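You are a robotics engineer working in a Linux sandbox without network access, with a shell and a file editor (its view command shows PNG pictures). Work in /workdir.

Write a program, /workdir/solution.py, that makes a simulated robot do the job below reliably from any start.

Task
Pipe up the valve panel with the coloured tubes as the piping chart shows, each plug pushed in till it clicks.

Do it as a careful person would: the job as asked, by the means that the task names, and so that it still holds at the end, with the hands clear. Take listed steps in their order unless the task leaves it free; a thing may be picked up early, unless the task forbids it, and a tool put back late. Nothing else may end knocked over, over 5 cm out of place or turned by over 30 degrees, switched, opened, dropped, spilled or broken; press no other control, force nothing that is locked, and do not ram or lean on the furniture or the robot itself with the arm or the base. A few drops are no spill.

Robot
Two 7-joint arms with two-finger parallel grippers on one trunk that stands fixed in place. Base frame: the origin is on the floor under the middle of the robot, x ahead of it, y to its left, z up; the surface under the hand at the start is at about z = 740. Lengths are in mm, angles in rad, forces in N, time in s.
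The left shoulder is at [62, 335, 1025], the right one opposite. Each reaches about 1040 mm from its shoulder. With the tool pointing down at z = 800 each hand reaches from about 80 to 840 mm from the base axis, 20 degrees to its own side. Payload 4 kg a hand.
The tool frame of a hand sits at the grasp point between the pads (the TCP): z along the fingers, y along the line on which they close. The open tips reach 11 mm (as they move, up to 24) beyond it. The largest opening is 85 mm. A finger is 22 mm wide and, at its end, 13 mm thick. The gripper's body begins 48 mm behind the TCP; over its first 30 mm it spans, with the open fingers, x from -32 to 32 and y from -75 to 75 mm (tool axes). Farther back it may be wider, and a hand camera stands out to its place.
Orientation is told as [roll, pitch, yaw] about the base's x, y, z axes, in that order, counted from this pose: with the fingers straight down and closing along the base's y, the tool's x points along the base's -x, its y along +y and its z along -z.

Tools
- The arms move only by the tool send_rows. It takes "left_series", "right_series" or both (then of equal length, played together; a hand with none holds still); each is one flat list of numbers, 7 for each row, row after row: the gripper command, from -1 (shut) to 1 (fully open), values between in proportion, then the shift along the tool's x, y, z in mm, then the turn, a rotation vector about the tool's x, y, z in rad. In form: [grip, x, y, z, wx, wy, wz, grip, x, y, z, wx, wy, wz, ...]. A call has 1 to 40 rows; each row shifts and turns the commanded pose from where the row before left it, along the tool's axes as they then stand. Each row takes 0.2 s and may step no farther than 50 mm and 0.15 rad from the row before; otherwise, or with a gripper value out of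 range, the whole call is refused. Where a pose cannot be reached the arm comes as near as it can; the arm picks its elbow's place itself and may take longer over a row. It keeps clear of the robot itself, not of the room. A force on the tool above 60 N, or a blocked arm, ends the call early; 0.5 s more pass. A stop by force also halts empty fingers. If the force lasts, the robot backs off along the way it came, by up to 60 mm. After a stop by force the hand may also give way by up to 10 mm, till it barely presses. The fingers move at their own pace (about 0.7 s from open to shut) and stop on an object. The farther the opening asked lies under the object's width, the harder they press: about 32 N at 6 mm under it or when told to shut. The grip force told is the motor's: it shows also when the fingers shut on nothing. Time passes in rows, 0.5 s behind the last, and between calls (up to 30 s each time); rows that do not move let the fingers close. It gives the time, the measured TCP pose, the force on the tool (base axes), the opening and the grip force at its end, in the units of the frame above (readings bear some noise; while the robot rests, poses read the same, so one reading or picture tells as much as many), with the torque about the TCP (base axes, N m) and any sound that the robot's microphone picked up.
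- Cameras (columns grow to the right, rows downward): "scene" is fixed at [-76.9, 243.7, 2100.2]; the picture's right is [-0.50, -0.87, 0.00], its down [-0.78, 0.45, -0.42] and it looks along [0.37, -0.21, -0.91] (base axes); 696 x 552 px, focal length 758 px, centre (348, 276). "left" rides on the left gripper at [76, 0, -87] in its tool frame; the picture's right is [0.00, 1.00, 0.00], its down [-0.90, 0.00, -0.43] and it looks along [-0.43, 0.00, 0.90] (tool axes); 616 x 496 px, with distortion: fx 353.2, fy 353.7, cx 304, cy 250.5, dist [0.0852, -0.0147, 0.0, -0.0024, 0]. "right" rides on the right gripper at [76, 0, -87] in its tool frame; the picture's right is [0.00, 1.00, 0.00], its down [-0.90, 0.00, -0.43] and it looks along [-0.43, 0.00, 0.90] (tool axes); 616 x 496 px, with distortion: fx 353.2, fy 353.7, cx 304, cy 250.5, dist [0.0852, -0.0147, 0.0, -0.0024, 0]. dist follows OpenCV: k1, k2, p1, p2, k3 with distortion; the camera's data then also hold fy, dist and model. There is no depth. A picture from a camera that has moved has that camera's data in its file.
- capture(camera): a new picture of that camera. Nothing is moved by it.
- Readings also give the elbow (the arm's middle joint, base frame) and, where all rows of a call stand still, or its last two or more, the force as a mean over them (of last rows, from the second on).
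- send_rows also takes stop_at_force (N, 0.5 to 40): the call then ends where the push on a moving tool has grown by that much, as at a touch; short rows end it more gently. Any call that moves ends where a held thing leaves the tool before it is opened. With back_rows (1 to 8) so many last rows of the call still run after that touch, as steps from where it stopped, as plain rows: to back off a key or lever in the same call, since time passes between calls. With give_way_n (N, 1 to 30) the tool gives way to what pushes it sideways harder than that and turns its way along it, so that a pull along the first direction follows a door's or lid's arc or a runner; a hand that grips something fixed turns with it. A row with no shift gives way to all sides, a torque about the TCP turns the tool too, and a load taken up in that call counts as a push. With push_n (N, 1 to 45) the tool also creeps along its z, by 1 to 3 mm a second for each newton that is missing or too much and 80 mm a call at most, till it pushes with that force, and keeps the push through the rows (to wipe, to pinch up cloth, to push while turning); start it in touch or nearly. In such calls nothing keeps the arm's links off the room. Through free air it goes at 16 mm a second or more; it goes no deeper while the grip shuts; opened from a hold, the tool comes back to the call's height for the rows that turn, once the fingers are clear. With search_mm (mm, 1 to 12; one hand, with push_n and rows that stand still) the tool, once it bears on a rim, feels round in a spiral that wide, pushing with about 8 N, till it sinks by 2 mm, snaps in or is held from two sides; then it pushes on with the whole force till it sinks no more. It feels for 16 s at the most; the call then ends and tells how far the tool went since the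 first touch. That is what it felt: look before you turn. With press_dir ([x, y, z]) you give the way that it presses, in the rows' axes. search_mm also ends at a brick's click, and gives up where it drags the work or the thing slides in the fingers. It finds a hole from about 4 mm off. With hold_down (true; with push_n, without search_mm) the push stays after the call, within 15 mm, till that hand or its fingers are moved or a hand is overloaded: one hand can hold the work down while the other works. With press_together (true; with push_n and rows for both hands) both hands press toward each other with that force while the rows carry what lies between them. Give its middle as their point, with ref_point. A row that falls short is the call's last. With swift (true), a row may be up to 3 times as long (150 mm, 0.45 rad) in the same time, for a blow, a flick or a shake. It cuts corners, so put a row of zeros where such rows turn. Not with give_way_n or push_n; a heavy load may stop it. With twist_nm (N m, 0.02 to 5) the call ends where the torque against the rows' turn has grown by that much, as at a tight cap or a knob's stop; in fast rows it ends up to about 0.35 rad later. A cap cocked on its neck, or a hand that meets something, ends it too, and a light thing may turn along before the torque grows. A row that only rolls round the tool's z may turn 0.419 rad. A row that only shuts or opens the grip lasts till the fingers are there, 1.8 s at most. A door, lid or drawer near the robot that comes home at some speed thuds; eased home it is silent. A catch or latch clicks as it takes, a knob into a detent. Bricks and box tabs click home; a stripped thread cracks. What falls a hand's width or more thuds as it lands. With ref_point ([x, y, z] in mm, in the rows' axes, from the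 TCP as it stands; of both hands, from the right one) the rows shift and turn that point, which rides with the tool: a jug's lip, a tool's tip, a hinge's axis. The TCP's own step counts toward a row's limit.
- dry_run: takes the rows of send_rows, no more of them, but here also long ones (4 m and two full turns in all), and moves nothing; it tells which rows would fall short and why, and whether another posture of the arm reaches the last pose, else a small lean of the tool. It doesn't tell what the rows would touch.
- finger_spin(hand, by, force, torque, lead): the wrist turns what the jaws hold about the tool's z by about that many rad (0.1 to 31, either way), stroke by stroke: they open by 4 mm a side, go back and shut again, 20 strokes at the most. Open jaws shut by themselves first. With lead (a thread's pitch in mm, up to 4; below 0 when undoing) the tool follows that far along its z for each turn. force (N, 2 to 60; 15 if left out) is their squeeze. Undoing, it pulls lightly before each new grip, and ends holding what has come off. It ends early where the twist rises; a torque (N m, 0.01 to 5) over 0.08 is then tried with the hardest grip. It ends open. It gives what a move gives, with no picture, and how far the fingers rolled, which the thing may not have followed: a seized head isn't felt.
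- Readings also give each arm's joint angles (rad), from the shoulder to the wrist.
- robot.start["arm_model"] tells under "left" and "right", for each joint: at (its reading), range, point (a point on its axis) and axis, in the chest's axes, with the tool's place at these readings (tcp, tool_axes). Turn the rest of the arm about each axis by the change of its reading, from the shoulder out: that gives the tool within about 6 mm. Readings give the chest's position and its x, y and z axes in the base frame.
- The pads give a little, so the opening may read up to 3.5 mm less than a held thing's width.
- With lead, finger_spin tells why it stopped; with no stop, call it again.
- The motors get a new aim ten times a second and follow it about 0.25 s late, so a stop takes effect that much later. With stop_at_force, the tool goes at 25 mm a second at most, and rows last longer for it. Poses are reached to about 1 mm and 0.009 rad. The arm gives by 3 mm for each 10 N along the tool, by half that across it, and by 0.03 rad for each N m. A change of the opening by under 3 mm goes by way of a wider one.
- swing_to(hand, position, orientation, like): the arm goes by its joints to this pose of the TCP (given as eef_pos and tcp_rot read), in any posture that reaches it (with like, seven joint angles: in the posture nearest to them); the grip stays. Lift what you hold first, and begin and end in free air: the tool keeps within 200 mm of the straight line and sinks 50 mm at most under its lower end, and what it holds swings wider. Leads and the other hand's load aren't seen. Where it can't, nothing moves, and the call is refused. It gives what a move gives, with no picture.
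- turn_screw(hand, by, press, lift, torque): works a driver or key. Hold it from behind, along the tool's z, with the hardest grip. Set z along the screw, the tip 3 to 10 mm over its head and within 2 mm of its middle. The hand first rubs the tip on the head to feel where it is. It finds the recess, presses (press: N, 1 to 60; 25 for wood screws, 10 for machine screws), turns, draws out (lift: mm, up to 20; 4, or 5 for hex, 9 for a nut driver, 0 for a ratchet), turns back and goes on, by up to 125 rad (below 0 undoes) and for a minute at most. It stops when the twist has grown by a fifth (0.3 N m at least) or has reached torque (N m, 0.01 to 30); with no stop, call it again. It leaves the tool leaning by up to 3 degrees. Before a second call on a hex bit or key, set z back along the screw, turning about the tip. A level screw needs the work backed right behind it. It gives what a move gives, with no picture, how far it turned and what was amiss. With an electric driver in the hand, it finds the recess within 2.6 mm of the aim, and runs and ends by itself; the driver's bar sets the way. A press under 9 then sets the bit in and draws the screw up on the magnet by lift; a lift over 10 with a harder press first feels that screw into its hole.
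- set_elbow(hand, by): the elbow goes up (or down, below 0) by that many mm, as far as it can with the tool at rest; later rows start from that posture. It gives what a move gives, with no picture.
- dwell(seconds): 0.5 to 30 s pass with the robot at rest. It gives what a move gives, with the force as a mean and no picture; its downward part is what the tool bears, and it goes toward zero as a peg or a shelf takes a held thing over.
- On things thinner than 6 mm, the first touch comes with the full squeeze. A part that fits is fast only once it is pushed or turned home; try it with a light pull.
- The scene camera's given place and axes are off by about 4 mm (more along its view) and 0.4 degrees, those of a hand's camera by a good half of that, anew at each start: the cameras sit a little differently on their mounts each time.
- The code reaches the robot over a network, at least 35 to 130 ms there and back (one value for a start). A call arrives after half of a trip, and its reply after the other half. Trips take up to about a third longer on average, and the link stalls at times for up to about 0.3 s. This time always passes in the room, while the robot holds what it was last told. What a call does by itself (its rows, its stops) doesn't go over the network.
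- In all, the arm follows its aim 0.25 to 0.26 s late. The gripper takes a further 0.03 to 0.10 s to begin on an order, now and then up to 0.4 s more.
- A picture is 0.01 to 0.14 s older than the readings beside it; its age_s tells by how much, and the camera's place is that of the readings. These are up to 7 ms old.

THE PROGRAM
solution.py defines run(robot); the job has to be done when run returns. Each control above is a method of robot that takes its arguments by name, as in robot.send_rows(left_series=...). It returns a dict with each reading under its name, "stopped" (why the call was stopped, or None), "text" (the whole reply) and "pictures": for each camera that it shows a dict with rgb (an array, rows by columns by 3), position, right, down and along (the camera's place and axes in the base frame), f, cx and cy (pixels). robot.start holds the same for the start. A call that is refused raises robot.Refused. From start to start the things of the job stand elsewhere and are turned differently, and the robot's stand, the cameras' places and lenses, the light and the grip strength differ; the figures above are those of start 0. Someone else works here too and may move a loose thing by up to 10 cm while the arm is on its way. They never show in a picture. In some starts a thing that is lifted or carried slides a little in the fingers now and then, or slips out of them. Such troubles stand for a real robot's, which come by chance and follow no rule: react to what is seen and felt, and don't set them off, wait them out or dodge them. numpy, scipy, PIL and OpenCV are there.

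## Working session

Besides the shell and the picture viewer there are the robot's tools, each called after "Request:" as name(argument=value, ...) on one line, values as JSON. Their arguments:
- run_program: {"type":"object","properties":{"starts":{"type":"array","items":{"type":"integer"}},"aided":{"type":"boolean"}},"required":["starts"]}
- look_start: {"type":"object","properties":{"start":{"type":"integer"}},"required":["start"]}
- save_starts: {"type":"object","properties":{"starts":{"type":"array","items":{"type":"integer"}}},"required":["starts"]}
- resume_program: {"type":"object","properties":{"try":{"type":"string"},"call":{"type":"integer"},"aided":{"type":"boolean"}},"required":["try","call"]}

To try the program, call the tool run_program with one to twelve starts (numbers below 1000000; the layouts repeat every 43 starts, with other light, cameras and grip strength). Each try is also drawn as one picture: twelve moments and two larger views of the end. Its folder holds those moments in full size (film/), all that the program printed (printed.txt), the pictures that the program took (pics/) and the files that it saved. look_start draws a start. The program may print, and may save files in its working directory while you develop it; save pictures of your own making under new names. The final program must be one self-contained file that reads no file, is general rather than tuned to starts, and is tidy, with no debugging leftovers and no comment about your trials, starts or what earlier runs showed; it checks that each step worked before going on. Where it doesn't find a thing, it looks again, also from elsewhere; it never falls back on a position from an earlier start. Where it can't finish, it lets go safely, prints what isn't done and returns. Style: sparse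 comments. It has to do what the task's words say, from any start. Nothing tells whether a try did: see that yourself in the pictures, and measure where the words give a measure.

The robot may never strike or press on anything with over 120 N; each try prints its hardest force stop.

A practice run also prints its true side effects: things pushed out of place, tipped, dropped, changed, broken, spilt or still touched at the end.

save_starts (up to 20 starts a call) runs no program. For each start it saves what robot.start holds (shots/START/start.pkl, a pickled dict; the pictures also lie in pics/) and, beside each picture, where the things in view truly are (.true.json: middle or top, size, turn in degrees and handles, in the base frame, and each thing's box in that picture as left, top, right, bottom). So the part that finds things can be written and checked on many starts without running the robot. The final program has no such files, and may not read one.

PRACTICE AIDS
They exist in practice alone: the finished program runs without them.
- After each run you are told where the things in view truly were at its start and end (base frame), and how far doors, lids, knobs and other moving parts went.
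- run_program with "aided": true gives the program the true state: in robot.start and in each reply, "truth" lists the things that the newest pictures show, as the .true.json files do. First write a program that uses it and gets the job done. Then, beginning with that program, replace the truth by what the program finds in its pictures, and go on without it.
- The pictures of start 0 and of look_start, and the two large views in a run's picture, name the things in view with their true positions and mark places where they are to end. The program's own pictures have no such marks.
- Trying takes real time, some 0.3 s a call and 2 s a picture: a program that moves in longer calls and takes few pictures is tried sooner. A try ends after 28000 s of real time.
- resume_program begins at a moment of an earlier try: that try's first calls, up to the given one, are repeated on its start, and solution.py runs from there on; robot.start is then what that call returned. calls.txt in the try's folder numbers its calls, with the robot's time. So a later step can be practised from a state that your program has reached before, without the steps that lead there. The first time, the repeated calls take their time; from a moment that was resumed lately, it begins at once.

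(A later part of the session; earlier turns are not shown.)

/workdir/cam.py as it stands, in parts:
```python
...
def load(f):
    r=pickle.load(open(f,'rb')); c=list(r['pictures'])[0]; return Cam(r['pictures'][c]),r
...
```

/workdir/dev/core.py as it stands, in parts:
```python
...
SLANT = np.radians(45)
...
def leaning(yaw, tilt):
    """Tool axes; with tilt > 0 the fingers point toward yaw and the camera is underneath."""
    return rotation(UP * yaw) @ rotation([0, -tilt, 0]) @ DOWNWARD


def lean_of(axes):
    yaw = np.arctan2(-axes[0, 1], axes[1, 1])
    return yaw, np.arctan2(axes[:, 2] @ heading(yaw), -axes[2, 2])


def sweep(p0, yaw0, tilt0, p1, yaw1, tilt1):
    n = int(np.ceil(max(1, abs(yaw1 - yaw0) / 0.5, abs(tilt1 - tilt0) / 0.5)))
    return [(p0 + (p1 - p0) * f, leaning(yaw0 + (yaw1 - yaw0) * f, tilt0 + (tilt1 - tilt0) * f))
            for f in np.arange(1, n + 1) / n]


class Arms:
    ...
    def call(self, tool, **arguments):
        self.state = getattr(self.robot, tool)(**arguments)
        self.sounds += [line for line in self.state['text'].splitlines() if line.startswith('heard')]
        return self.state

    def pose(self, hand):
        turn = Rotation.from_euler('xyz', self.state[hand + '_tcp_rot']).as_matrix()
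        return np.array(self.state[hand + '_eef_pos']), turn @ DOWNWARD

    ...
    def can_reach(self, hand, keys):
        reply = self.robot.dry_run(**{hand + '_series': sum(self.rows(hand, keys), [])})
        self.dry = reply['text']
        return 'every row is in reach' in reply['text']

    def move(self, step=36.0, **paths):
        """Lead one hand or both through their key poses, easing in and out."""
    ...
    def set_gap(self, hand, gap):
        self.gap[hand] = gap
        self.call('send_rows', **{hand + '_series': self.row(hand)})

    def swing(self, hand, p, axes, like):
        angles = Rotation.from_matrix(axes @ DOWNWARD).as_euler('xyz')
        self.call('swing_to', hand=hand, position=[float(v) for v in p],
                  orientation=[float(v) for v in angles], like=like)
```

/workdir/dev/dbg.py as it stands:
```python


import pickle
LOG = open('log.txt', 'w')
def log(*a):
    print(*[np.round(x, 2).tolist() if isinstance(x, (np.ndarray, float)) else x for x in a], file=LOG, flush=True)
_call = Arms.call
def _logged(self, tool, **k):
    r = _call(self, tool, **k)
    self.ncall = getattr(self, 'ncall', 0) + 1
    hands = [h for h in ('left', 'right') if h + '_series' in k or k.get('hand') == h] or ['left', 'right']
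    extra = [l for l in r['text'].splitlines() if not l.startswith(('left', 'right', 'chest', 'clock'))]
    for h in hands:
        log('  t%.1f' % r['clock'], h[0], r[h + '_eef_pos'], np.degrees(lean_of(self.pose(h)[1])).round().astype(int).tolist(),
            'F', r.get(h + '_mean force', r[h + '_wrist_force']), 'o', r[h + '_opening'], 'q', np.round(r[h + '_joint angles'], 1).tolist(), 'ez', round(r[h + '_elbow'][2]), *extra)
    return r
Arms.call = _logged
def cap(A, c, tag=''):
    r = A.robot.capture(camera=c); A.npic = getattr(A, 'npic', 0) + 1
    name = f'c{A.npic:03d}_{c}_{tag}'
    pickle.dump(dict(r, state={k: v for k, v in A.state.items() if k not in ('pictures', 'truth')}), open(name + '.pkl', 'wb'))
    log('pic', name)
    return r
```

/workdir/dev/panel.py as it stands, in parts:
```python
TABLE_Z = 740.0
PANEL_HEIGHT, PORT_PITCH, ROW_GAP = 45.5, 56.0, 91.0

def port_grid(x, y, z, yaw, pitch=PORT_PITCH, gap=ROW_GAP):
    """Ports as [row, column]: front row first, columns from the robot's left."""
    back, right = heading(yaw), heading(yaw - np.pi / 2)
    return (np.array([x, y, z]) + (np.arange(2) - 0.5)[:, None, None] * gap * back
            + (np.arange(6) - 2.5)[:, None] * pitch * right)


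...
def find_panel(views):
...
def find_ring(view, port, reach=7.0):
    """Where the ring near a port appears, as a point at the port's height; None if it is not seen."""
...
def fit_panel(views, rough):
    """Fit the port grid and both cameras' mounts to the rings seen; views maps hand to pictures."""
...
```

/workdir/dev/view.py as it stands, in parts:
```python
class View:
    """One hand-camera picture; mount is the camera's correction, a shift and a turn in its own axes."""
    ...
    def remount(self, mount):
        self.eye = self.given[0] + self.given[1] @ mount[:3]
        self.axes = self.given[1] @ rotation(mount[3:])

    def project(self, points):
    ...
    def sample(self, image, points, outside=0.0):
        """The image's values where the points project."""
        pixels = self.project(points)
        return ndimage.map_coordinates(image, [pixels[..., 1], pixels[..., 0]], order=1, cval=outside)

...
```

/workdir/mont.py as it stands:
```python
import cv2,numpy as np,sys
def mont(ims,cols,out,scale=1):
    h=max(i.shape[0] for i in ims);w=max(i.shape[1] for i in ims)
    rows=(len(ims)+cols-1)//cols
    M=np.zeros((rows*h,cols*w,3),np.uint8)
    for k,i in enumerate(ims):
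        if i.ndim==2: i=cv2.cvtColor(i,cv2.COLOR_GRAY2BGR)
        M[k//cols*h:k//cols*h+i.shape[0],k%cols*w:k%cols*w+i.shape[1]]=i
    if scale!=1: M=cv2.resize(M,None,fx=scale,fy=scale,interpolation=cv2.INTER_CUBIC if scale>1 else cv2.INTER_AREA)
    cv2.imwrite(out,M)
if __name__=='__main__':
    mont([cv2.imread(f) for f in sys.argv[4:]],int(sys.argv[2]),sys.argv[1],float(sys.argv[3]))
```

```bash
cd /workdir && cat > dev/e2.py <<'E'


def run(robot):
    A = Arms(robot); D = np.radians
    P = lambda *a: np.array(a, float)
    def go(h, p, yaw, tilt):
        p0, R = A.pose(h); t0 = lean_of(R)[1]
        keys = sweep(p0, Y[h], t0, p, D(yaw), D(tilt))
        if not A.can_reach(h, keys): log('NO', h, p, yaw, A.dry); return
        A.move(**{h: keys}); Y[h] = D(yaw)
    A.gap = dict(left=26, right=26)
    A.swing('right', P(540, -380, 1050), leaning(D(-60), 0), [0, .5, 0, 1.5, 0, 1.2, 2.0]) if A.pose('left')[0][1] > -100 else 0
    A.swing('left', P(480, 250, 1050), leaning(D(-80), SLANT), [-.4, .4, 0, 1.9, -.9, 1.2, -.9])
    A.set_gap('left', 26); A.set_gap('right', 26)
    Y = dict(left=D(-80), right=D(-60))
    go('left', P(560, 0, 1080), -90, 0); cap(A, 'left', 's'); A.call('dwell', seconds=1); cap(A, 'left', 'r')
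    go('left', P(430, 130, 1040), -180, -10); cap(A, 'left', 's')
    go('left', P(430, -130, 1040), -180, -10); cap(A, 'left', 's')
    go('left', P(600, -50, 1000), -270, -10); cap(A, 'left', 's')
    go('left', P(560, 100, 950), -80, 30); cap(A, 'left', 's')
    go('left', P(480, 400, 1050), -80, 45)
    go('right', P(600, -50, 1000), -90, -10); cap(A, 'right', 's')
    go('right', P(520, -20, 1000), -180, -25); cap(A, 'right', 's')
    go('right', P(580, 0, 1000), 0, 0); cap(A, 'right', 's')
    go('right', P(520, -50, 900), -10, 45); cap(A, 'right', 's')
    go('right', P(520, -80, 1020), -10, 30); cap(A, 'right', 'c')
E
cat dev/core.py dev/dbg.py dev/e2.py > solution.py
```

```text
(no output)
```

Request:
run_program(starts=[2,4,6,8,11,13], aided=true)

```text
start 2: the program ran to its end; ended at 62 s after 38 calls; force stops 0; side effects: none; picture: runs/014_start2/film.png
truly, at the start (base frame, mm): yellow tube middle [352.0, -108.0, 743.0]; yellow plug middle [355.0, 35.0, 746.0], turned -109.0 degrees; yellow plug middle [349.0, -251.0, 746.0], turned -122.0 degrees; yellow tube middle [397.0, 41.0, 743.0]; yellow plug middle [407.0, 185.0, 746.0], turned -52.0 degrees; yellow plug middle [389.0, -102.0, 746.0], turned -142.0 degrees; blue tube middle [473.0, -56.0, 746.0]; blue plug middle [406.0, 71.0, 747.0], turned 24.0 degrees; blue plug middle [532.0, -186.0, 746.0], turned -157.0 degrees; blue tube middle [449.0, 89.0, 744.0]; blue plug middle [448.0, 232.0, 746.0], turned -96.0 degrees; blue plug middle [449.0, -55.0, 747.0], turned -91.0 degrees; red tube middle [465.0, -35.0, 743.0]; red plug middle [480.0, 108.0, 746.0], turned -28.0 degrees; red plug middle [446.0, -177.0, 746.0], turned -129.0 degrees; red tube middle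 [551.0, 86.0, 743.0]
truly, at the end (base frame, mm): yellow tube middle [352.0, -108.0, 743.0]; yellow plug middle [355.0, 35.0, 746.0], turned -109.0 degrees; yellow plug middle [349.0, -251.0, 746.0], turned -122.0 degrees; yellow tube middle [397.0, 41.0, 743.0]; yellow plug middle [407.0, 185.0, 746.0], turned -52.0 degrees; yellow plug middle [389.0, -102.0, 746.0], turned -142.0 degrees; blue tube middle [473.0, -56.0, 746.0]; blue plug middle [406.0, 71.0, 747.0], turned 24.0 degrees; blue plug middle [532.0, -186.0, 746.0], turned -157.0 degrees; blue tube middle [449.0, 89.0, 744.0]; blue plug middle [448.0, 232.0, 746.0], turned -96.0 degrees; blue plug middle [449.0, -55.0, 747.0], turned -91.0 degrees; red tube middle [465.0, -35.0, 743.0]; red plug middle [480.0, 108.0, 746.0], turned -28.0 degrees; red plug middle [446.0, -177.0, 746.0], turned -129.0 degrees; red tube middle [551.0, 86.0, 743.0]

start 4: the program ran to its end; ended at 64 s after 38 calls; force stops 0; side effects: none; picture: runs/014_start4/film.png
truly, at the start (base frame, mm): yellow tube middle [260.0, 3.0, 743.0]; yellow plug middle [254.0, 147.0, 746.0], turned -106.0 degrees; yellow plug middle [265.0, -140.0, 746.0], turned -119.0 degrees; yellow tube middle [307.0, 67.0, 743.0]; yellow plug middle [309.0, 211.0, 746.0], turned -108.0 degrees; yellow plug middle [305.0, -76.0, 746.0], turned -122.0 degrees; blue tube middle [328.0, -12.0, 743.0]; blue plug middle [318.0, 131.0, 746.0], turned -125.0 degrees; blue plug middle [338.0, -155.0, 746.0], turned -63.0 degrees; blue tube middle [379.0, 163.0, 743.0]; blue plug middle [399.0, 305.0, 746.0], turned -122.0 degrees; blue plug middle [361.0, 21.0, 746.0], turned -63.0 degrees; red tube middle [395.0, 59.0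, 743.0]; red plug middle [418.0, 200.0, 746.0], turned 4.0 degrees; red plug middle [391.0, -84.0, 746.0], turned 166.0 degrees; red tube middle [443.0, 119.0, 743.0]
truly, at the end (base frame, mm): yellow tube middle [260.0, 3.0, 743.0]; yellow plug middle [254.0, 147.0, 746.0], turned -106.0 degrees; yellow plug middle [265.0, -140.0, 746.0], turned -119.0 degrees; yellow tube middle [307.0, 67.0, 743.0]; yellow plug middle [309.0, 211.0, 746.0], turned -108.0 degrees; yellow plug middle [305.0, -76.0, 746.0], turned -122.0 degrees; blue tube middle [328.0, -12.0, 743.0]; blue plug middle [318.0, 131.0, 746.0], turned -125.0 degrees; blue plug middle [338.0, -155.0, 746.0], turned -63.0 degrees; blue tube middle [379.0, 163.0, 743.0]; blue plug middle [399.0, 305.0, 746.0], turned -122.0 degrees; blue plug middle [361.0, 21.0, 746.0], turned -63.0 degrees; red tube middle [395.0, 59.0, 743.0]; red plug middle [418.0, 200.0, 746.0], turned 4.0 degrees; red plug middle [391.0, -84.0, 746.0], turned 166.0 degrees; red tube middle [443.0, 119.0, 743.0]

start 6: the program ran to its end; ended at 65 s after 38 calls; force stops 0; side effects: none; picture: runs/014_start6/film.png
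truly, at the start (base frame, mm): yellow tube middle [352.0, -110.0, 743.0]; yellow plug middle [351.0, 34.0, 746.0], turned -107.0 degrees; yellow plug middle [353.0, -253.0, 746.0], turned -120.0 degrees; yellow tube middle [381.0, -49.0, 743.0]; yellow plug middle [389.0, 94.0, 746.0], turned -111.0 degrees; yellow plug middle [372.0, -193.0, 746.0], turned -124.0 degrees; blue tube middle [423.0, -172.0, 743.0]; blue plug middle [420.0, -28.0, 746.0], turned -128.0 degrees; blue plug middle [427.0, -315.0, 746.0], turned -66.0 degrees; blue tube middle [481.0, 15.0, 743.0]; blue plug middle [492.0, 158.0, 746.0], turned -134.0 degrees; blue plug middle [469.0, -129.0, 746.0], turned -72.0 degrees; red tube middle [451.0, -114.0, 743.0]; red plug middle [436.0, 29.0, 746.0], turned -96.0 degrees; red plug middle [466.0, -257.0, 746.0], turned -116.0 degrees; red tube middle [503.0, -116.0, 743.0]
truly, at the end (base frame, mm): yellow tube middle [352.0, -110.0, 743.0]; yellow plug middle [351.0, 34.0, 746.0], turned -107.0 degrees; yellow plug middle [353.0, -253.0, 746.0], turned -120.0 degrees; yellow tube middle [381.0, -49.0, 743.0]; yellow plug middle [389.0, 94.0, 746.0], turned -111.0 degrees; yellow plug middle [372.0, -193.0, 746.0], turned -124.0 degrees; blue tube middle [423.0, -172.0, 743.0]; blue plug middle [420.0, -28.0, 746.0], turned -128.0 degrees; blue plug middle [427.0, -315.0, 746.0], turned -66.0 degrees; blue tube middle [481.0, 15.0, 743.0]; blue plug middle [492.0, 158.0, 746.0], turned -134.0 degrees; blue plug middle [469.0, -129.0, 746.0], turned -72.0 degrees; red tube middle [451.0, -114.0, 743.0]; red plug middle [436.0, 29.0, 746.0], turned -96.0 degrees; red plug middle [466.0, -257.0, 746.0], turned -116.0 degrees; red tube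 middle [503.0, -116.0, 743.0]

start 8: the program ran to its end; ended at 54 s after 38 calls; force stops 0; side effects: none; picture: runs/014_start8/film.png
truly, at the start (base frame, mm): yellow tube middle [256.0, -10.0, 743.0]; yellow plug middle [241.0, 132.0, 746.0], turned -94.0 degrees; yellow plug middle [271.0, -153.0, 746.0], turned -148.0 degrees; yellow tube middle [325.0, 158.0, 743.0]; yellow plug middle [358.0, 298.0, 746.0], turned -104.0 degrees; yellow plug middle [292.0, 19.0, 746.0], turned -150.0 degrees; blue tube middle [340.0, -7.0, 743.0]; blue plug middle [337.0, 136.0, 746.0], turned -57.0 degrees; blue plug middle [353.0, -149.0, 746.0], turned -83.0 degrees; blue tube middle [346.0, 57.0, 745.0]; blue plug middle [385.0, 194.0, 746.0], turned 34.0 degrees; blue plug middle [279.0, -68.0, 746.0], turned -149.0 degrees; red tube middle [398.0, -76.0, 743.0]; red plug middle [407.0, 68.0, 746.0], turned 44.0 degrees; red plug middle [392.0, -219.0, 746.0], turned 135.0 degrees; red tube middle [414.0, 80.0, 743.0]
truly, at the end (base frame, mm): yellow tube middle [256.0, -10.0, 743.0]; yellow plug middle [241.0, 132.0, 746.0], turned -94.0 degrees; yellow plug middle [271.0, -153.0, 746.0], turned -148.0 degrees; yellow tube middle [325.0, 158.0, 743.0]; yellow plug middle [358.0, 298.0, 746.0], turned -104.0 degrees; yellow plug middle [292.0, 19.0, 746.0], turned -150.0 degrees; blue tube middle [340.0, -7.0, 743.0]; blue plug middle [337.0, 136.0, 746.0], turned -57.0 degrees; blue plug middle [353.0, -149.0, 746.0], turned -83.0 degrees; blue tube middle [346.0, 57.0, 745.0]; blue plug middle [385.0, 194.0, 746.0], turned 34.0 degrees; blue plug middle [279.0, -68.0, 746.0], turned -149.0 degrees; red tube middle [398.0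, -76.0, 743.0]; red plug middle [407.0, 68.0, 746.0], turned 44.0 degrees; red plug middle [392.0, -219.0, 746.0], turned 135.0 degrees; red tube middle [414.0, 80.0, 743.0]

start 11: the program ran to its end; ended at 65 s after 38 calls; force stops 0; side effects: none; picture: runs/014_start11/film.png
truly, at the start (base frame, mm): yellow tube middle [368.0, -49.0, 743.0]; yellow plug middle [363.0, 94.0, 746.0], turned -106.0 degrees; yellow plug middle [372.0, -193.0, 746.0], turned -119.0 degrees; yellow tube middle [400.0, 118.0, 743.0]; yellow plug middle [408.0, 261.0, 746.0], turned -111.0 degrees; yellow plug middle [392.0, -25.0, 746.0], turned -124.0 degrees; blue tube middle [434.0, -40.0, 743.0]; blue plug middle [428.0, 103.0, 746.0], turned -127.0 degrees; blue plug middle [440.0, -184.0, 746.0], turned -65.0 degrees; blue tube middle [476.0, 141.0, 743.0]; blue plug middle [500.0, 283.0, 746.0], turned -139.0 degrees; blue plug middle [453.0, 0.0, 746.0], turned -77.0 degrees; red tube middle [574.0, -134.0, 743.0]; red plug middle [574.0, 9.0, 746.0], turned 66.0 degrees; red plug middle [581.0, -278.0, 746.0], turned 159.0 degrees; red tube middle [548.0, -15.0, 743.0]
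truly, at the end (base frame, mm): yellow tube middle [368.0, -49.0, 743.0]; yellow plug middle [363.0, 94.0, 746.0], turned -106.0 degrees; yellow plug middle [372.0, -193.0, 746.0], turned -119.0 degrees; yellow tube middle [400.0, 118.0, 743.0]; yellow plug middle [408.0, 261.0, 746.0], turned -111.0 degrees; yellow plug middle [392.0, -25.0, 746.0], turned -124.0 degrees; blue tube middle [434.0, -40.0, 743.0]; blue plug middle [428.0, 103.0, 746.0], turned -127.0 degrees; blue plug middle [440.0, -184.0, 746.0], turned -65.0 degrees; blue tube middle [476.0, 141.0, 743.0]; blue plug middle [500.0, 283.0, 746.0], turned -139.0 degrees; blue plug middle [453.0, 0.0, 746.0], turned -77.0 degrees; red tube middle [574.0, -134.0, 743.0]; red plug middle [574.0, 9.0, 746.0], turned 66.0 degrees; red plug middle [581.0, -278.0, 746.0], turned 159.0 degrees; red tube middle [548.0, -15.0, 743.0]

start 13: the program ran to its end; ended at 72 s after 38 calls; force stops 0; side effects: none; picture: runs/014_start13/film.png
truly, at the start (base frame, mm): yellow tube middle [265.0, -96.0, 743.0]; yellow plug middle [268.0, 47.0, 746.0], turned -72.0 degrees; yellow plug middle [281.0, -239.0, 746.0], turned -163.0 degrees; yellow tube middle [270.0, -2.0, 743.0]; yellow plug middle [238.0, 138.0, 746.0], turned -86.0 degrees; yellow plug middle [310.0, -140.0, 746.0], turned -169.0 degrees; blue tube middle [315.0, -141.0, 743.0]; blue plug middle [309.0, 3.0, 746.0], turned 121.0 degrees; blue plug middle [321.0, -284.0, 746.0], turned 33.0 degrees; blue tube middle [354.0, 28.0, 743.0]; blue plug middle [345.0, 171.0, 746.0], turned 170.0 degrees; blue plug middle [363.0, -116.0, 746.0], turned 13.0 degrees; red tube middle [371.0, -121.0, 743.0]; red plug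 middle [372.0, 23.0, 746.0], turned 65.0 degrees; red plug middle [368.0, -264.0, 746.0], turned 118.0 degrees; red tube middle [407.0, -3.0, 743.0]
truly, at the end (base frame, mm): yellow tube middle [265.0, -96.0, 743.0]; yellow plug middle [268.0, 47.0, 746.0], turned -72.0 degrees; yellow plug middle [281.0, -239.0, 746.0], turned -163.0 degrees; yellow tube middle [270.0, -2.0, 743.0]; yellow plug middle [238.0, 138.0, 746.0], turned -86.0 degrees; yellow plug middle [310.0, -140.0, 746.0], turned -169.0 degrees; blue tube middle [315.0, -141.0, 743.0]; blue plug middle [309.0, 3.0, 746.0], turned 121.0 degrees; blue plug middle [321.0, -284.0, 746.0], turned 33.0 degrees; blue tube middle [354.0, 28.0, 743.0]; blue plug middle [345.0, 171.0, 746.0], turned 170.0 degrees; blue plug middle [363.0, -116.0, 746.0], turned 13.0 degrees; red tube middle [371.0, -121.0, 743.0]; red plug middle [372.0, 23.0, 746.0], turned 65.0 degrees; red plug middle [368.0, -264.0, 746.0], turned 118.0 degrees; red tube middle [407.0, -3.0, 743.0]
```

```bash
cd /workdir && grep -h NO runs/014_start*/log.txt | cut -c1-300; cut -c1-130 runs/014_start13/log.txt | grep -v pic; cat > t3.py <<'E'
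import pickle,time,sys,glob
for f in('core','view','panel'): exec(open(f'dev/{f}.py').read())
np.set_printoptions(precision=2,suppress=True,linewidth=170)
from mont import mont
for s in (2,4,6,8,11,13):
    V={h:[View(pickle.load(open(f,'rb'))['pictures'][h]) for f in sorted(glob.glob(f'runs/014_start{s}/c*_{h}_[sr].pkl'))] for h in('left','right')}
    r=find_panel(V['left'][:3])
    p,m,fit=fit_panel(V,r)
    e=fit.fun[18:]
    print(s,p,m['left']*[1,1,1,57,57,57],m['right']*[1,1,1,57,57,57],len(e)//2,np.percentile(abs(e),[50,90,100]))
    G=port_grid(*p).reshape(12,3)
    for h in V:
        out=[]
        for v in V[h]:
            v.remount(m[h]); E=[x-g for g in G for x in [find_ring(v,g)] if x is not None]
            out.append((len(E),np.round(np.mean(E,0)[:2],1).tolist() if E else 0))
        print('   ',out)
mont([pickle.load(open(f,'rb'))['pictures'][f.split('_')[-2]]['rgb'][...,::-1] for f in sorted(glob.glob('runs/014_start13/c*_[sc].pkl'))],4,'v/a.png',.75)
E
python3 t3.py
```

```text
  t14.7 r [538.5, -380.6, 1049.9] [-60, 0] F [0.7, -0.1, 1.1] o 85.3 q [-0.2, 0.4, -0.1, 1.3, 0.0, 1.4, 2.2] ez 1409
  t25.7 l [479.8, 249.6, 1049.1] [-80, 45] F [0.0, -0.1, -0.1] o 85.4 q [-0.3, 0.3, 0.1, 1.8, -0.8, 1.3, -1.1] ez 1421
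  t27.0 l [479.8, 249.6, 1049.2] [-80, 45] F [0.21, 0.2, 0.04] o 26.6 q [-0.3, 0.3, 0.1, 1.8, -0.8, 1.3, -1.1] ez 1421
  t28.4 r [538.6, -380.6, 1050.0] [-60, 0] F [0.17, -0.22, 0.13] o 26.2 q [-0.2, 0.4, -0.1, 1.3, 0.0, 1.4, 2.2] ez 1409
  t31.2 l [560.6, -0.4, 1079.9] [-90, 0] F [-0.2, 0.6, -1.9] o 26.6 q [0.6, 0.8, 0.1, 0.6, -0.1, 1.8, -2.1] ez 1324
  t32.8 l [560.7, -0.3, 1080.3] [-90, 0] F [0.12, 0.14, 0.02] o 26.6 q [0.6, 0.8, 0.1, 0.6, -0.1, 1.8, -2.1] ez 1330
  t32.8 r [538.6, -380.6, 1050.0] [-60, 0] F [0.16, -0.18, 0.07] o 26.2 q [-0.2, 0.4, -0.1, 1.3, 0.0, 1.4, 2.2] ez 1409
  t36.6 l [430.8, 130.3, 1041.1] [180, -10] F [0.4, 0.7, -0.7] o 26.6 q [0.4, 0.2, -0.1, 1.7, 0.1, 1.1, -0.6] ez 1439
  t39.5 l [430.7, -128.5, 1038.5] [180, -10] F [0.0, 0.1, -0.6] o 26.6 q [0.9, 0.6, -0.2, 1.0, 0.3, 1.4, -1.0] ez 1366
  t43.3 l [599.7, -49.8, 1000.7] [90, -10] F [0.4, 0.3, -0.4] o 26.6 q [0.4, 0.9, -0.6, 0.7, 0.3, 1.5, 0.8] ez 1290
  t50.2 l [558.1, 101.1, 951.2] [-80, 30] F [-0.6, -0.3, 0.2] o 26.6 q [0.1, 0.5, -0.2, 1.6, -0.5, 0.9, -1.6] ez 1386
  t53.4 l [482.6, 399.0, 1051.7] [-80, 45] F [0.2, -0.7, 0.1] o 26.6 q [-0.7, 0.5, -0.1, 1.5, -0.7, 1.5, -1.0] ez 1402
  t56.6 r [600.2, -49.3, 998.5] [-90, -10] F [0.0, -0.6, -0.4] o 26.2 q [0.4, 0.7, -0.1, 1.0, -0.1, 1.4, 1.2] ez 1340
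  t60.5 r [522.1, -20.0, 999.9] [180, -25] F [-1.0, 1.0, -0.8] o 26.2 q [1.1, 0.4, 0.5, 1.6, 0.1, 0.8, -0.7] ez 1404
  t66.9 r [580.2, -1.4, 1000.2] [0, 0] F [0.4, 0.5, 0.1] o 26.2 q [0.4, 0.8, -0.3, 0.8, 0.2, 1.6, 2.5] ez 1312
  t69.7 r [518.3, -48.3, 900.5] [-10, 45] F [0.3, 0.3, 0.2] o 26.2 q [1.4, 0.6, 0.7, 2.0, 1.0, 0.3, 1.2] ez 1361
  t71.7 r [521.3, -79.5, 1020.8] [-10, 30] F [-0.6, -0.1, 0.0] o 26.2 q [0.9, 0.3, 0.2, 1.7, 0.5, 0.8, 2.0] ez 1427
2 [648.   -15.19 785.56  -0.    55.83  91.6 ] [ 1.93 -4.53 -0.46 -0.39 -0.18  0.22] [-0.92  1.75  3.12  0.1   0.22  0.11] 100 [0.37 1.05 2.27]
    [(12, [1.3, 0.3]), (12, [0.2, 0.4]), (5, [-0.1, 1.1]), (5, [-0.1, 0.4]), (11, [0.4, -0.2]), (12, [0.3, -1.1])]
    [(10, [-0.2, -0.3]), (12, [-0.3, -0.1]), (11, [-0.7, -0.6]), (10, [-0.2, 0.6])]
4 [536.04  -6.72 787.07   0.01  56.27  92.36] [ 0.24  1.67 -2.8  -0.6  -0.    0.18] [-1.21  1.84 -0.82 -0.13  0.14  0.13] 107 [0.37 1.02 2.77]
    [(12, [-0.3, 0.3]), (12, [-0.3, 0.3]), (11, [-0.2, -1.0]), (11, [-0.8, 0.3]), (11, [0.1, -0.6]), (11, [0.1, -0.2])]
    [(10, [0.1, 0.1]), (11, [0.5, 0.2]), (12, [0.7, -0.2]), (6, [-0.0, 0.3])]
6 [ 648.93 -123.71  785.99   -0.06   55.97   91.71] [ 2.2   1.46 -1.58  0.11  0.01 -0.15] [-1.24  0.71 -3.58 -0.17  0.17 -0.25] 92 [0.16 0.6  0.9 ]
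    [(12, [0.1, -0.3]), (12, [0.1, -0.3]), (3, [0.5, 0.4]), (5, [0.1, -0.5]), (10, [-0.1, 0.1]), (9, [-0.9, 1.0])]
    [(10, [0.2, 0.0]), (12, [-0.0, 0.2]), (10, [-0.3, 0.1]), (9, [0.5, -0.2])]
8 [541.69  12.48 785.3    0.05  55.9   91.69] [ 1.88  1.09  2.67 -0.02  0.37 -0.24] [ 3.98 -2.1   0.18  0.13 -0.23 -0.1 ] 104 [0.33 0.98 3.64]
    [(10, [1.0, 0.1]), (10, [0.2, -0.5]), (12, [0.0, -0.2]), (10, [-0.1, 0.2]), (11, [0.6, -0.6]), (10, [-0.1, -0.5])]
    [(10, [-0.3, 0.3]), (11, [-0.8, 0.0]), (12, [-0.1, 1.1]), (8, [-0.3, -0.4])]
11 [661.11 -10.86 785.95  -0.01  55.54  91.2 ] [ 2.7  -1.48  3.79 -0.47 -0.1  -0.05] [-1.74 -0.69  7.55  0.32  0.28  0.18] 91 [0.3  0.68 1.05]
    [(12, [-0.1, 0.0]), (12, [0.7, 0.2]), (0, 0), (0, 0), (11, [-0.2, 0.0]), (12, [-0.4, -0.3])]
    [(10, [0.2, -0.3]), (12, [0.0, 0.3]), (12, [0.2, -0.0]), (10, [-0.9, 0.3])]
13 [550.38 -42.59 786.38  -0.03  55.99  91.89] [ 0.43  0.75 -2.36  0.04  0.2   0.01] [-0.06 -1.24  1.49 -0.14  0.43 -0.29] 111 [0.4  0.92 1.54]
    [(11, [-0.1, -0.7]), (11, [-0.4, -0.2]), (10, [0.5, 0.5]), (12, [0.3, -0.7]), (11, [-0.4, 0.1]), (12, [-0.3, 0.0])]
    [(12, [1.1, 0.5]), (11, [-0.6, 0.7]), (12, [0.0, -0.2]), (9, [-0.1, -0.1])]
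```

View /workdir/v/a.png

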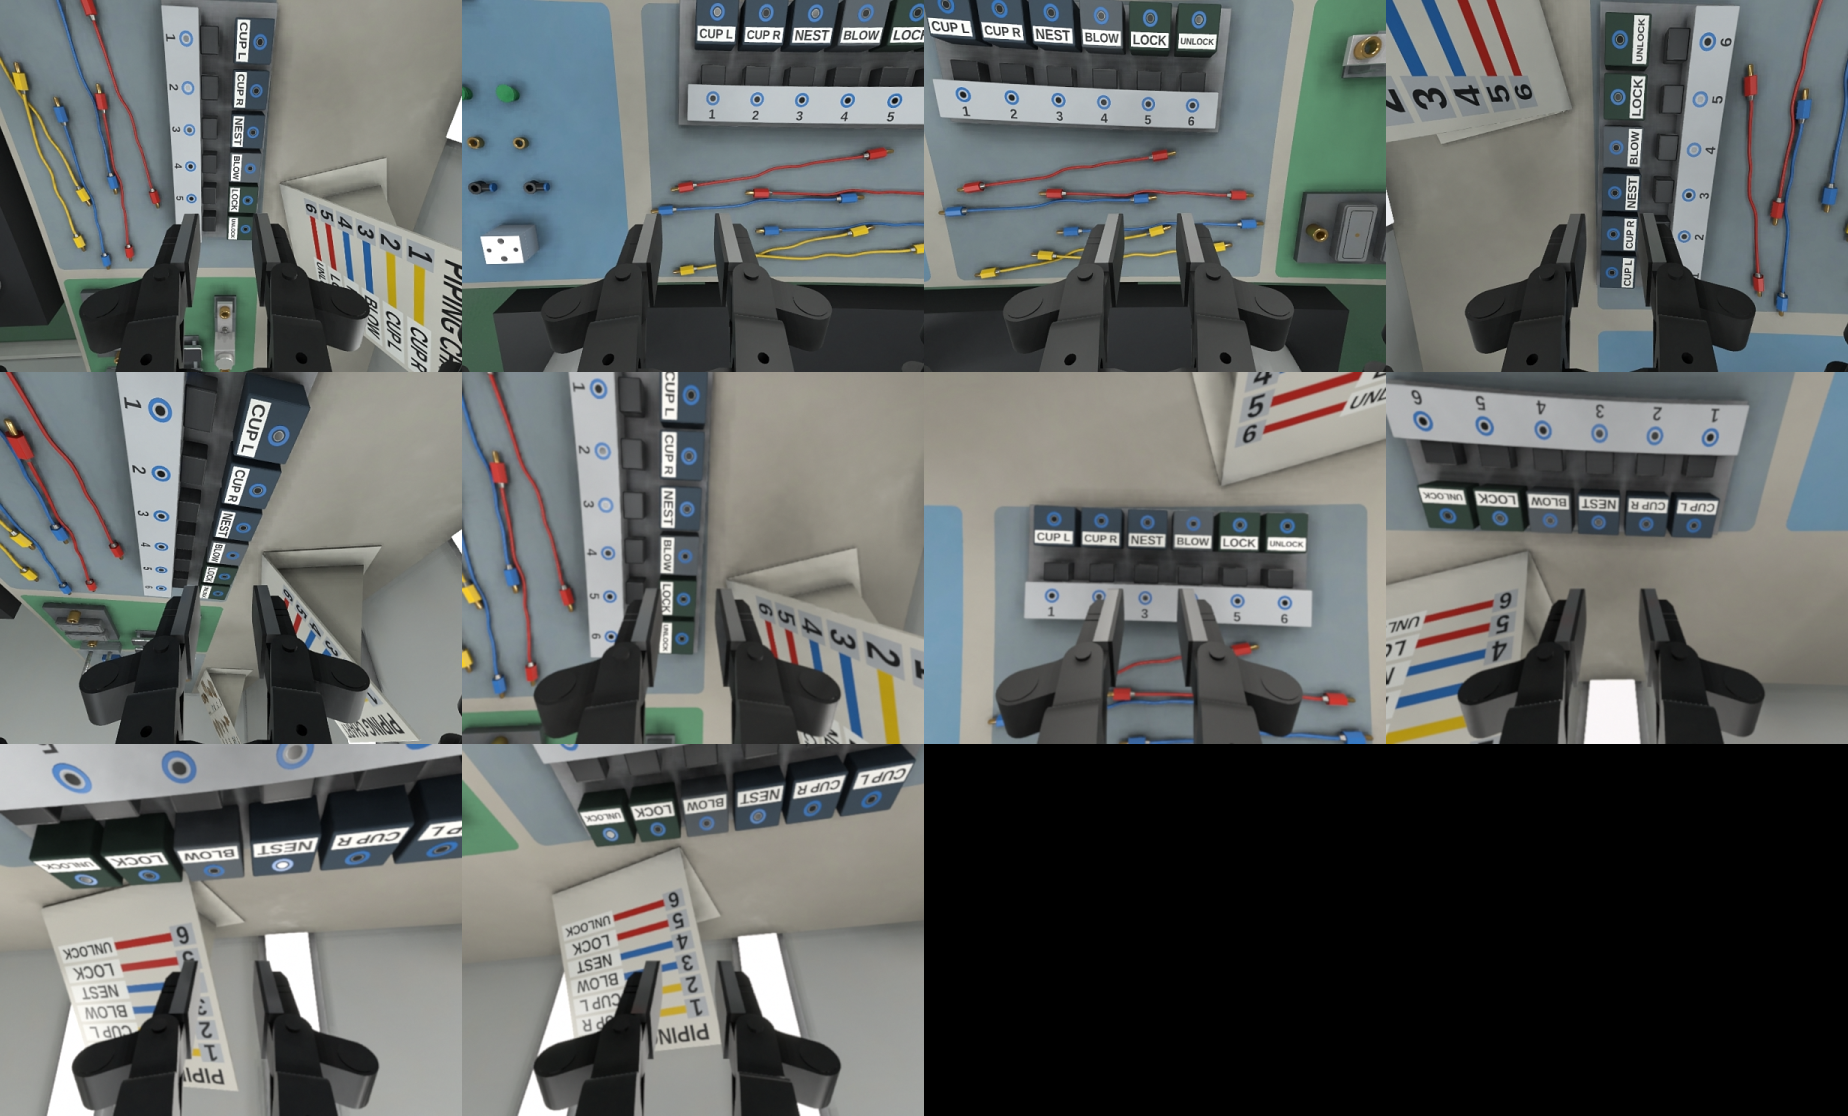

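```bash
cd /workdir && sed -i 's/45.5, 56.0, 91.0/46.0, 56.0, 92.0/' dev/panel.py && cat > t4.py <<'E'
import pickle,time,sys,glob
for f in('core','view','panel'): exec(open(f'dev/{f}.py').read())
np.set_printoptions(precision=2,suppress=True,linewidth=190)
from mont import mont
ims=[]
for s in (1,2,3,4,5,6,7,8,9,10,11,13):
    R=[pickle.load(open(f'runs/012_start{s}/c0{i}_left_s.pkl','rb')) for i in range(1,6)]
    V=[View(r['pictures']['left']) for r in R]
    G=port_grid(*find_panel(V[:2]))
    col=lambda v,P:np.median(np.stack([v.sample(v.rgb[...,k],P,np.nan) for k in range(3)],-1),0)
    mid=(G[0,1:]+G[0,:-1])/2
    out=[s,'grey',col(V[1],mid)]; w=col(V[1],mid); w=w/w.mean()
    v=V[4]; T=R[4]['truth']
    for c in('red','blue','yellow'):
        P=np.array([t['centre'] for t in T if t['name']==c+' plug'])+[0,0,5]
        x=np.stack([v.sample(v.rgb[...,k],P,np.nan) for k in range(3)],-1); x=np.nanmedian(x,0)/w; out+=[c,x.round()]
    out+=['mat',(col(v,G[0,1:4]+[-60,0,-46])/w).round(),'pale',(col(v,G[0,:1]+[-60,220,-46])/w).round()]
    print(*out)
    if s in(4,7,8,5):
      for c in('red','blue','yellow'):
        P=np.array([t['centre'] for t in T if t['name']==c+' plug']); p=P[np.argmin(np.linalg.norm(P[:,:2]-[380,120],axis=1))]
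        u=v.project(p).round().astype(int); ims.append(cv2.resize(cv2.getRectSubPix(v.rgb.astype(np.uint8),(90,56),tuple(map(float,u)))[...,::-1],None,fx=5,fy=5,interpolation=cv2.INTER_CUBIC))
mont(ims,3,'v/a.png')
E
python3 t4.py 2>/dev/null
```

```text
1 grey [187.68 188.91 187.48] red [174.  63.  57.] blue [ 51. 101. 157.] yellow [195. 159.  40.] mat [ 93. 101. 103.] pale [ 96. 123. 143.]
2 grey [183.74 188.76 197.9 ] red [169.  50.  44.] blue [ 50. 101. 160.] yellow [213. 174.  38.] mat [114. 103. 105.] pale [114. 145. 170.]
3 grey [179.   176.96 173.04] red [184.  67.  62.] blue [ 56. 110. 173.] yellow [221. 183.  53.] mat [ 92.  99. 101.] pale [nan nan nan]
4 grey [202.49 215.99 225.51] red [198.  64.  60.] blue [ 67. 125. 190.] yellow [242. 204.  47.] mat [117.  97.  99.] pale [130. 165. 190.]
5 grey [166.   152.21 145.14] red [189.  69.  64.] blue [ 71. 116. 173.] yellow [219. 182.  45.] mat [103. 111. 111.] pale [ 97. 130. 149.]
6 grey [180.31 177.32 176.38] red [182.  66.  61.] blue [ 58. 106. 166.] yellow [205. 173.  53.] mat [100. 107. 108.] pale [ 97. 124. 144.]
7 grey [178.32 176.52 176.83] red [162.  49.  44.] blue [ 52. 101. 160.] yellow [202. 167.  51.] mat [111.  80.  80.] pale [ 99. 125. 146.]
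8 grey [158.56 159.56 157.34] red [150.  53.  48.] blue [ 45.  88. 137.] yellow [181. 149.  34.] mat [81. 86. 87.] pale [ 90. 116. 136.]
9 grey [182.74 185.11 187.85] red [182.  72.  67.] blue [ 61. 108. 168.] yellow [208. 172.  38.] mat [ 97. 105. 107.] pale [102. 134. 155.]
10 grey [146.45 138.52 128.52] red [nan nan nan] blue [nan nan nan] yellow [nan nan nan] mat [nan nan nan] pale [nan nan nan]
11 grey [157.01 167.01 168.21] red [156.  46.  39.] blue [ 60. 111. 173.] yellow [222. 184.  48.] mat [104. 110. 111.] pale [ 98. 129. 149.]
13 grey [182.24 188.36 191.36] red [202.  73.  68.] blue [ 67. 119. 182.] yellow [233. 196.  77.] mat [108. 118. 120.] pale [105. 136. 158.]
```

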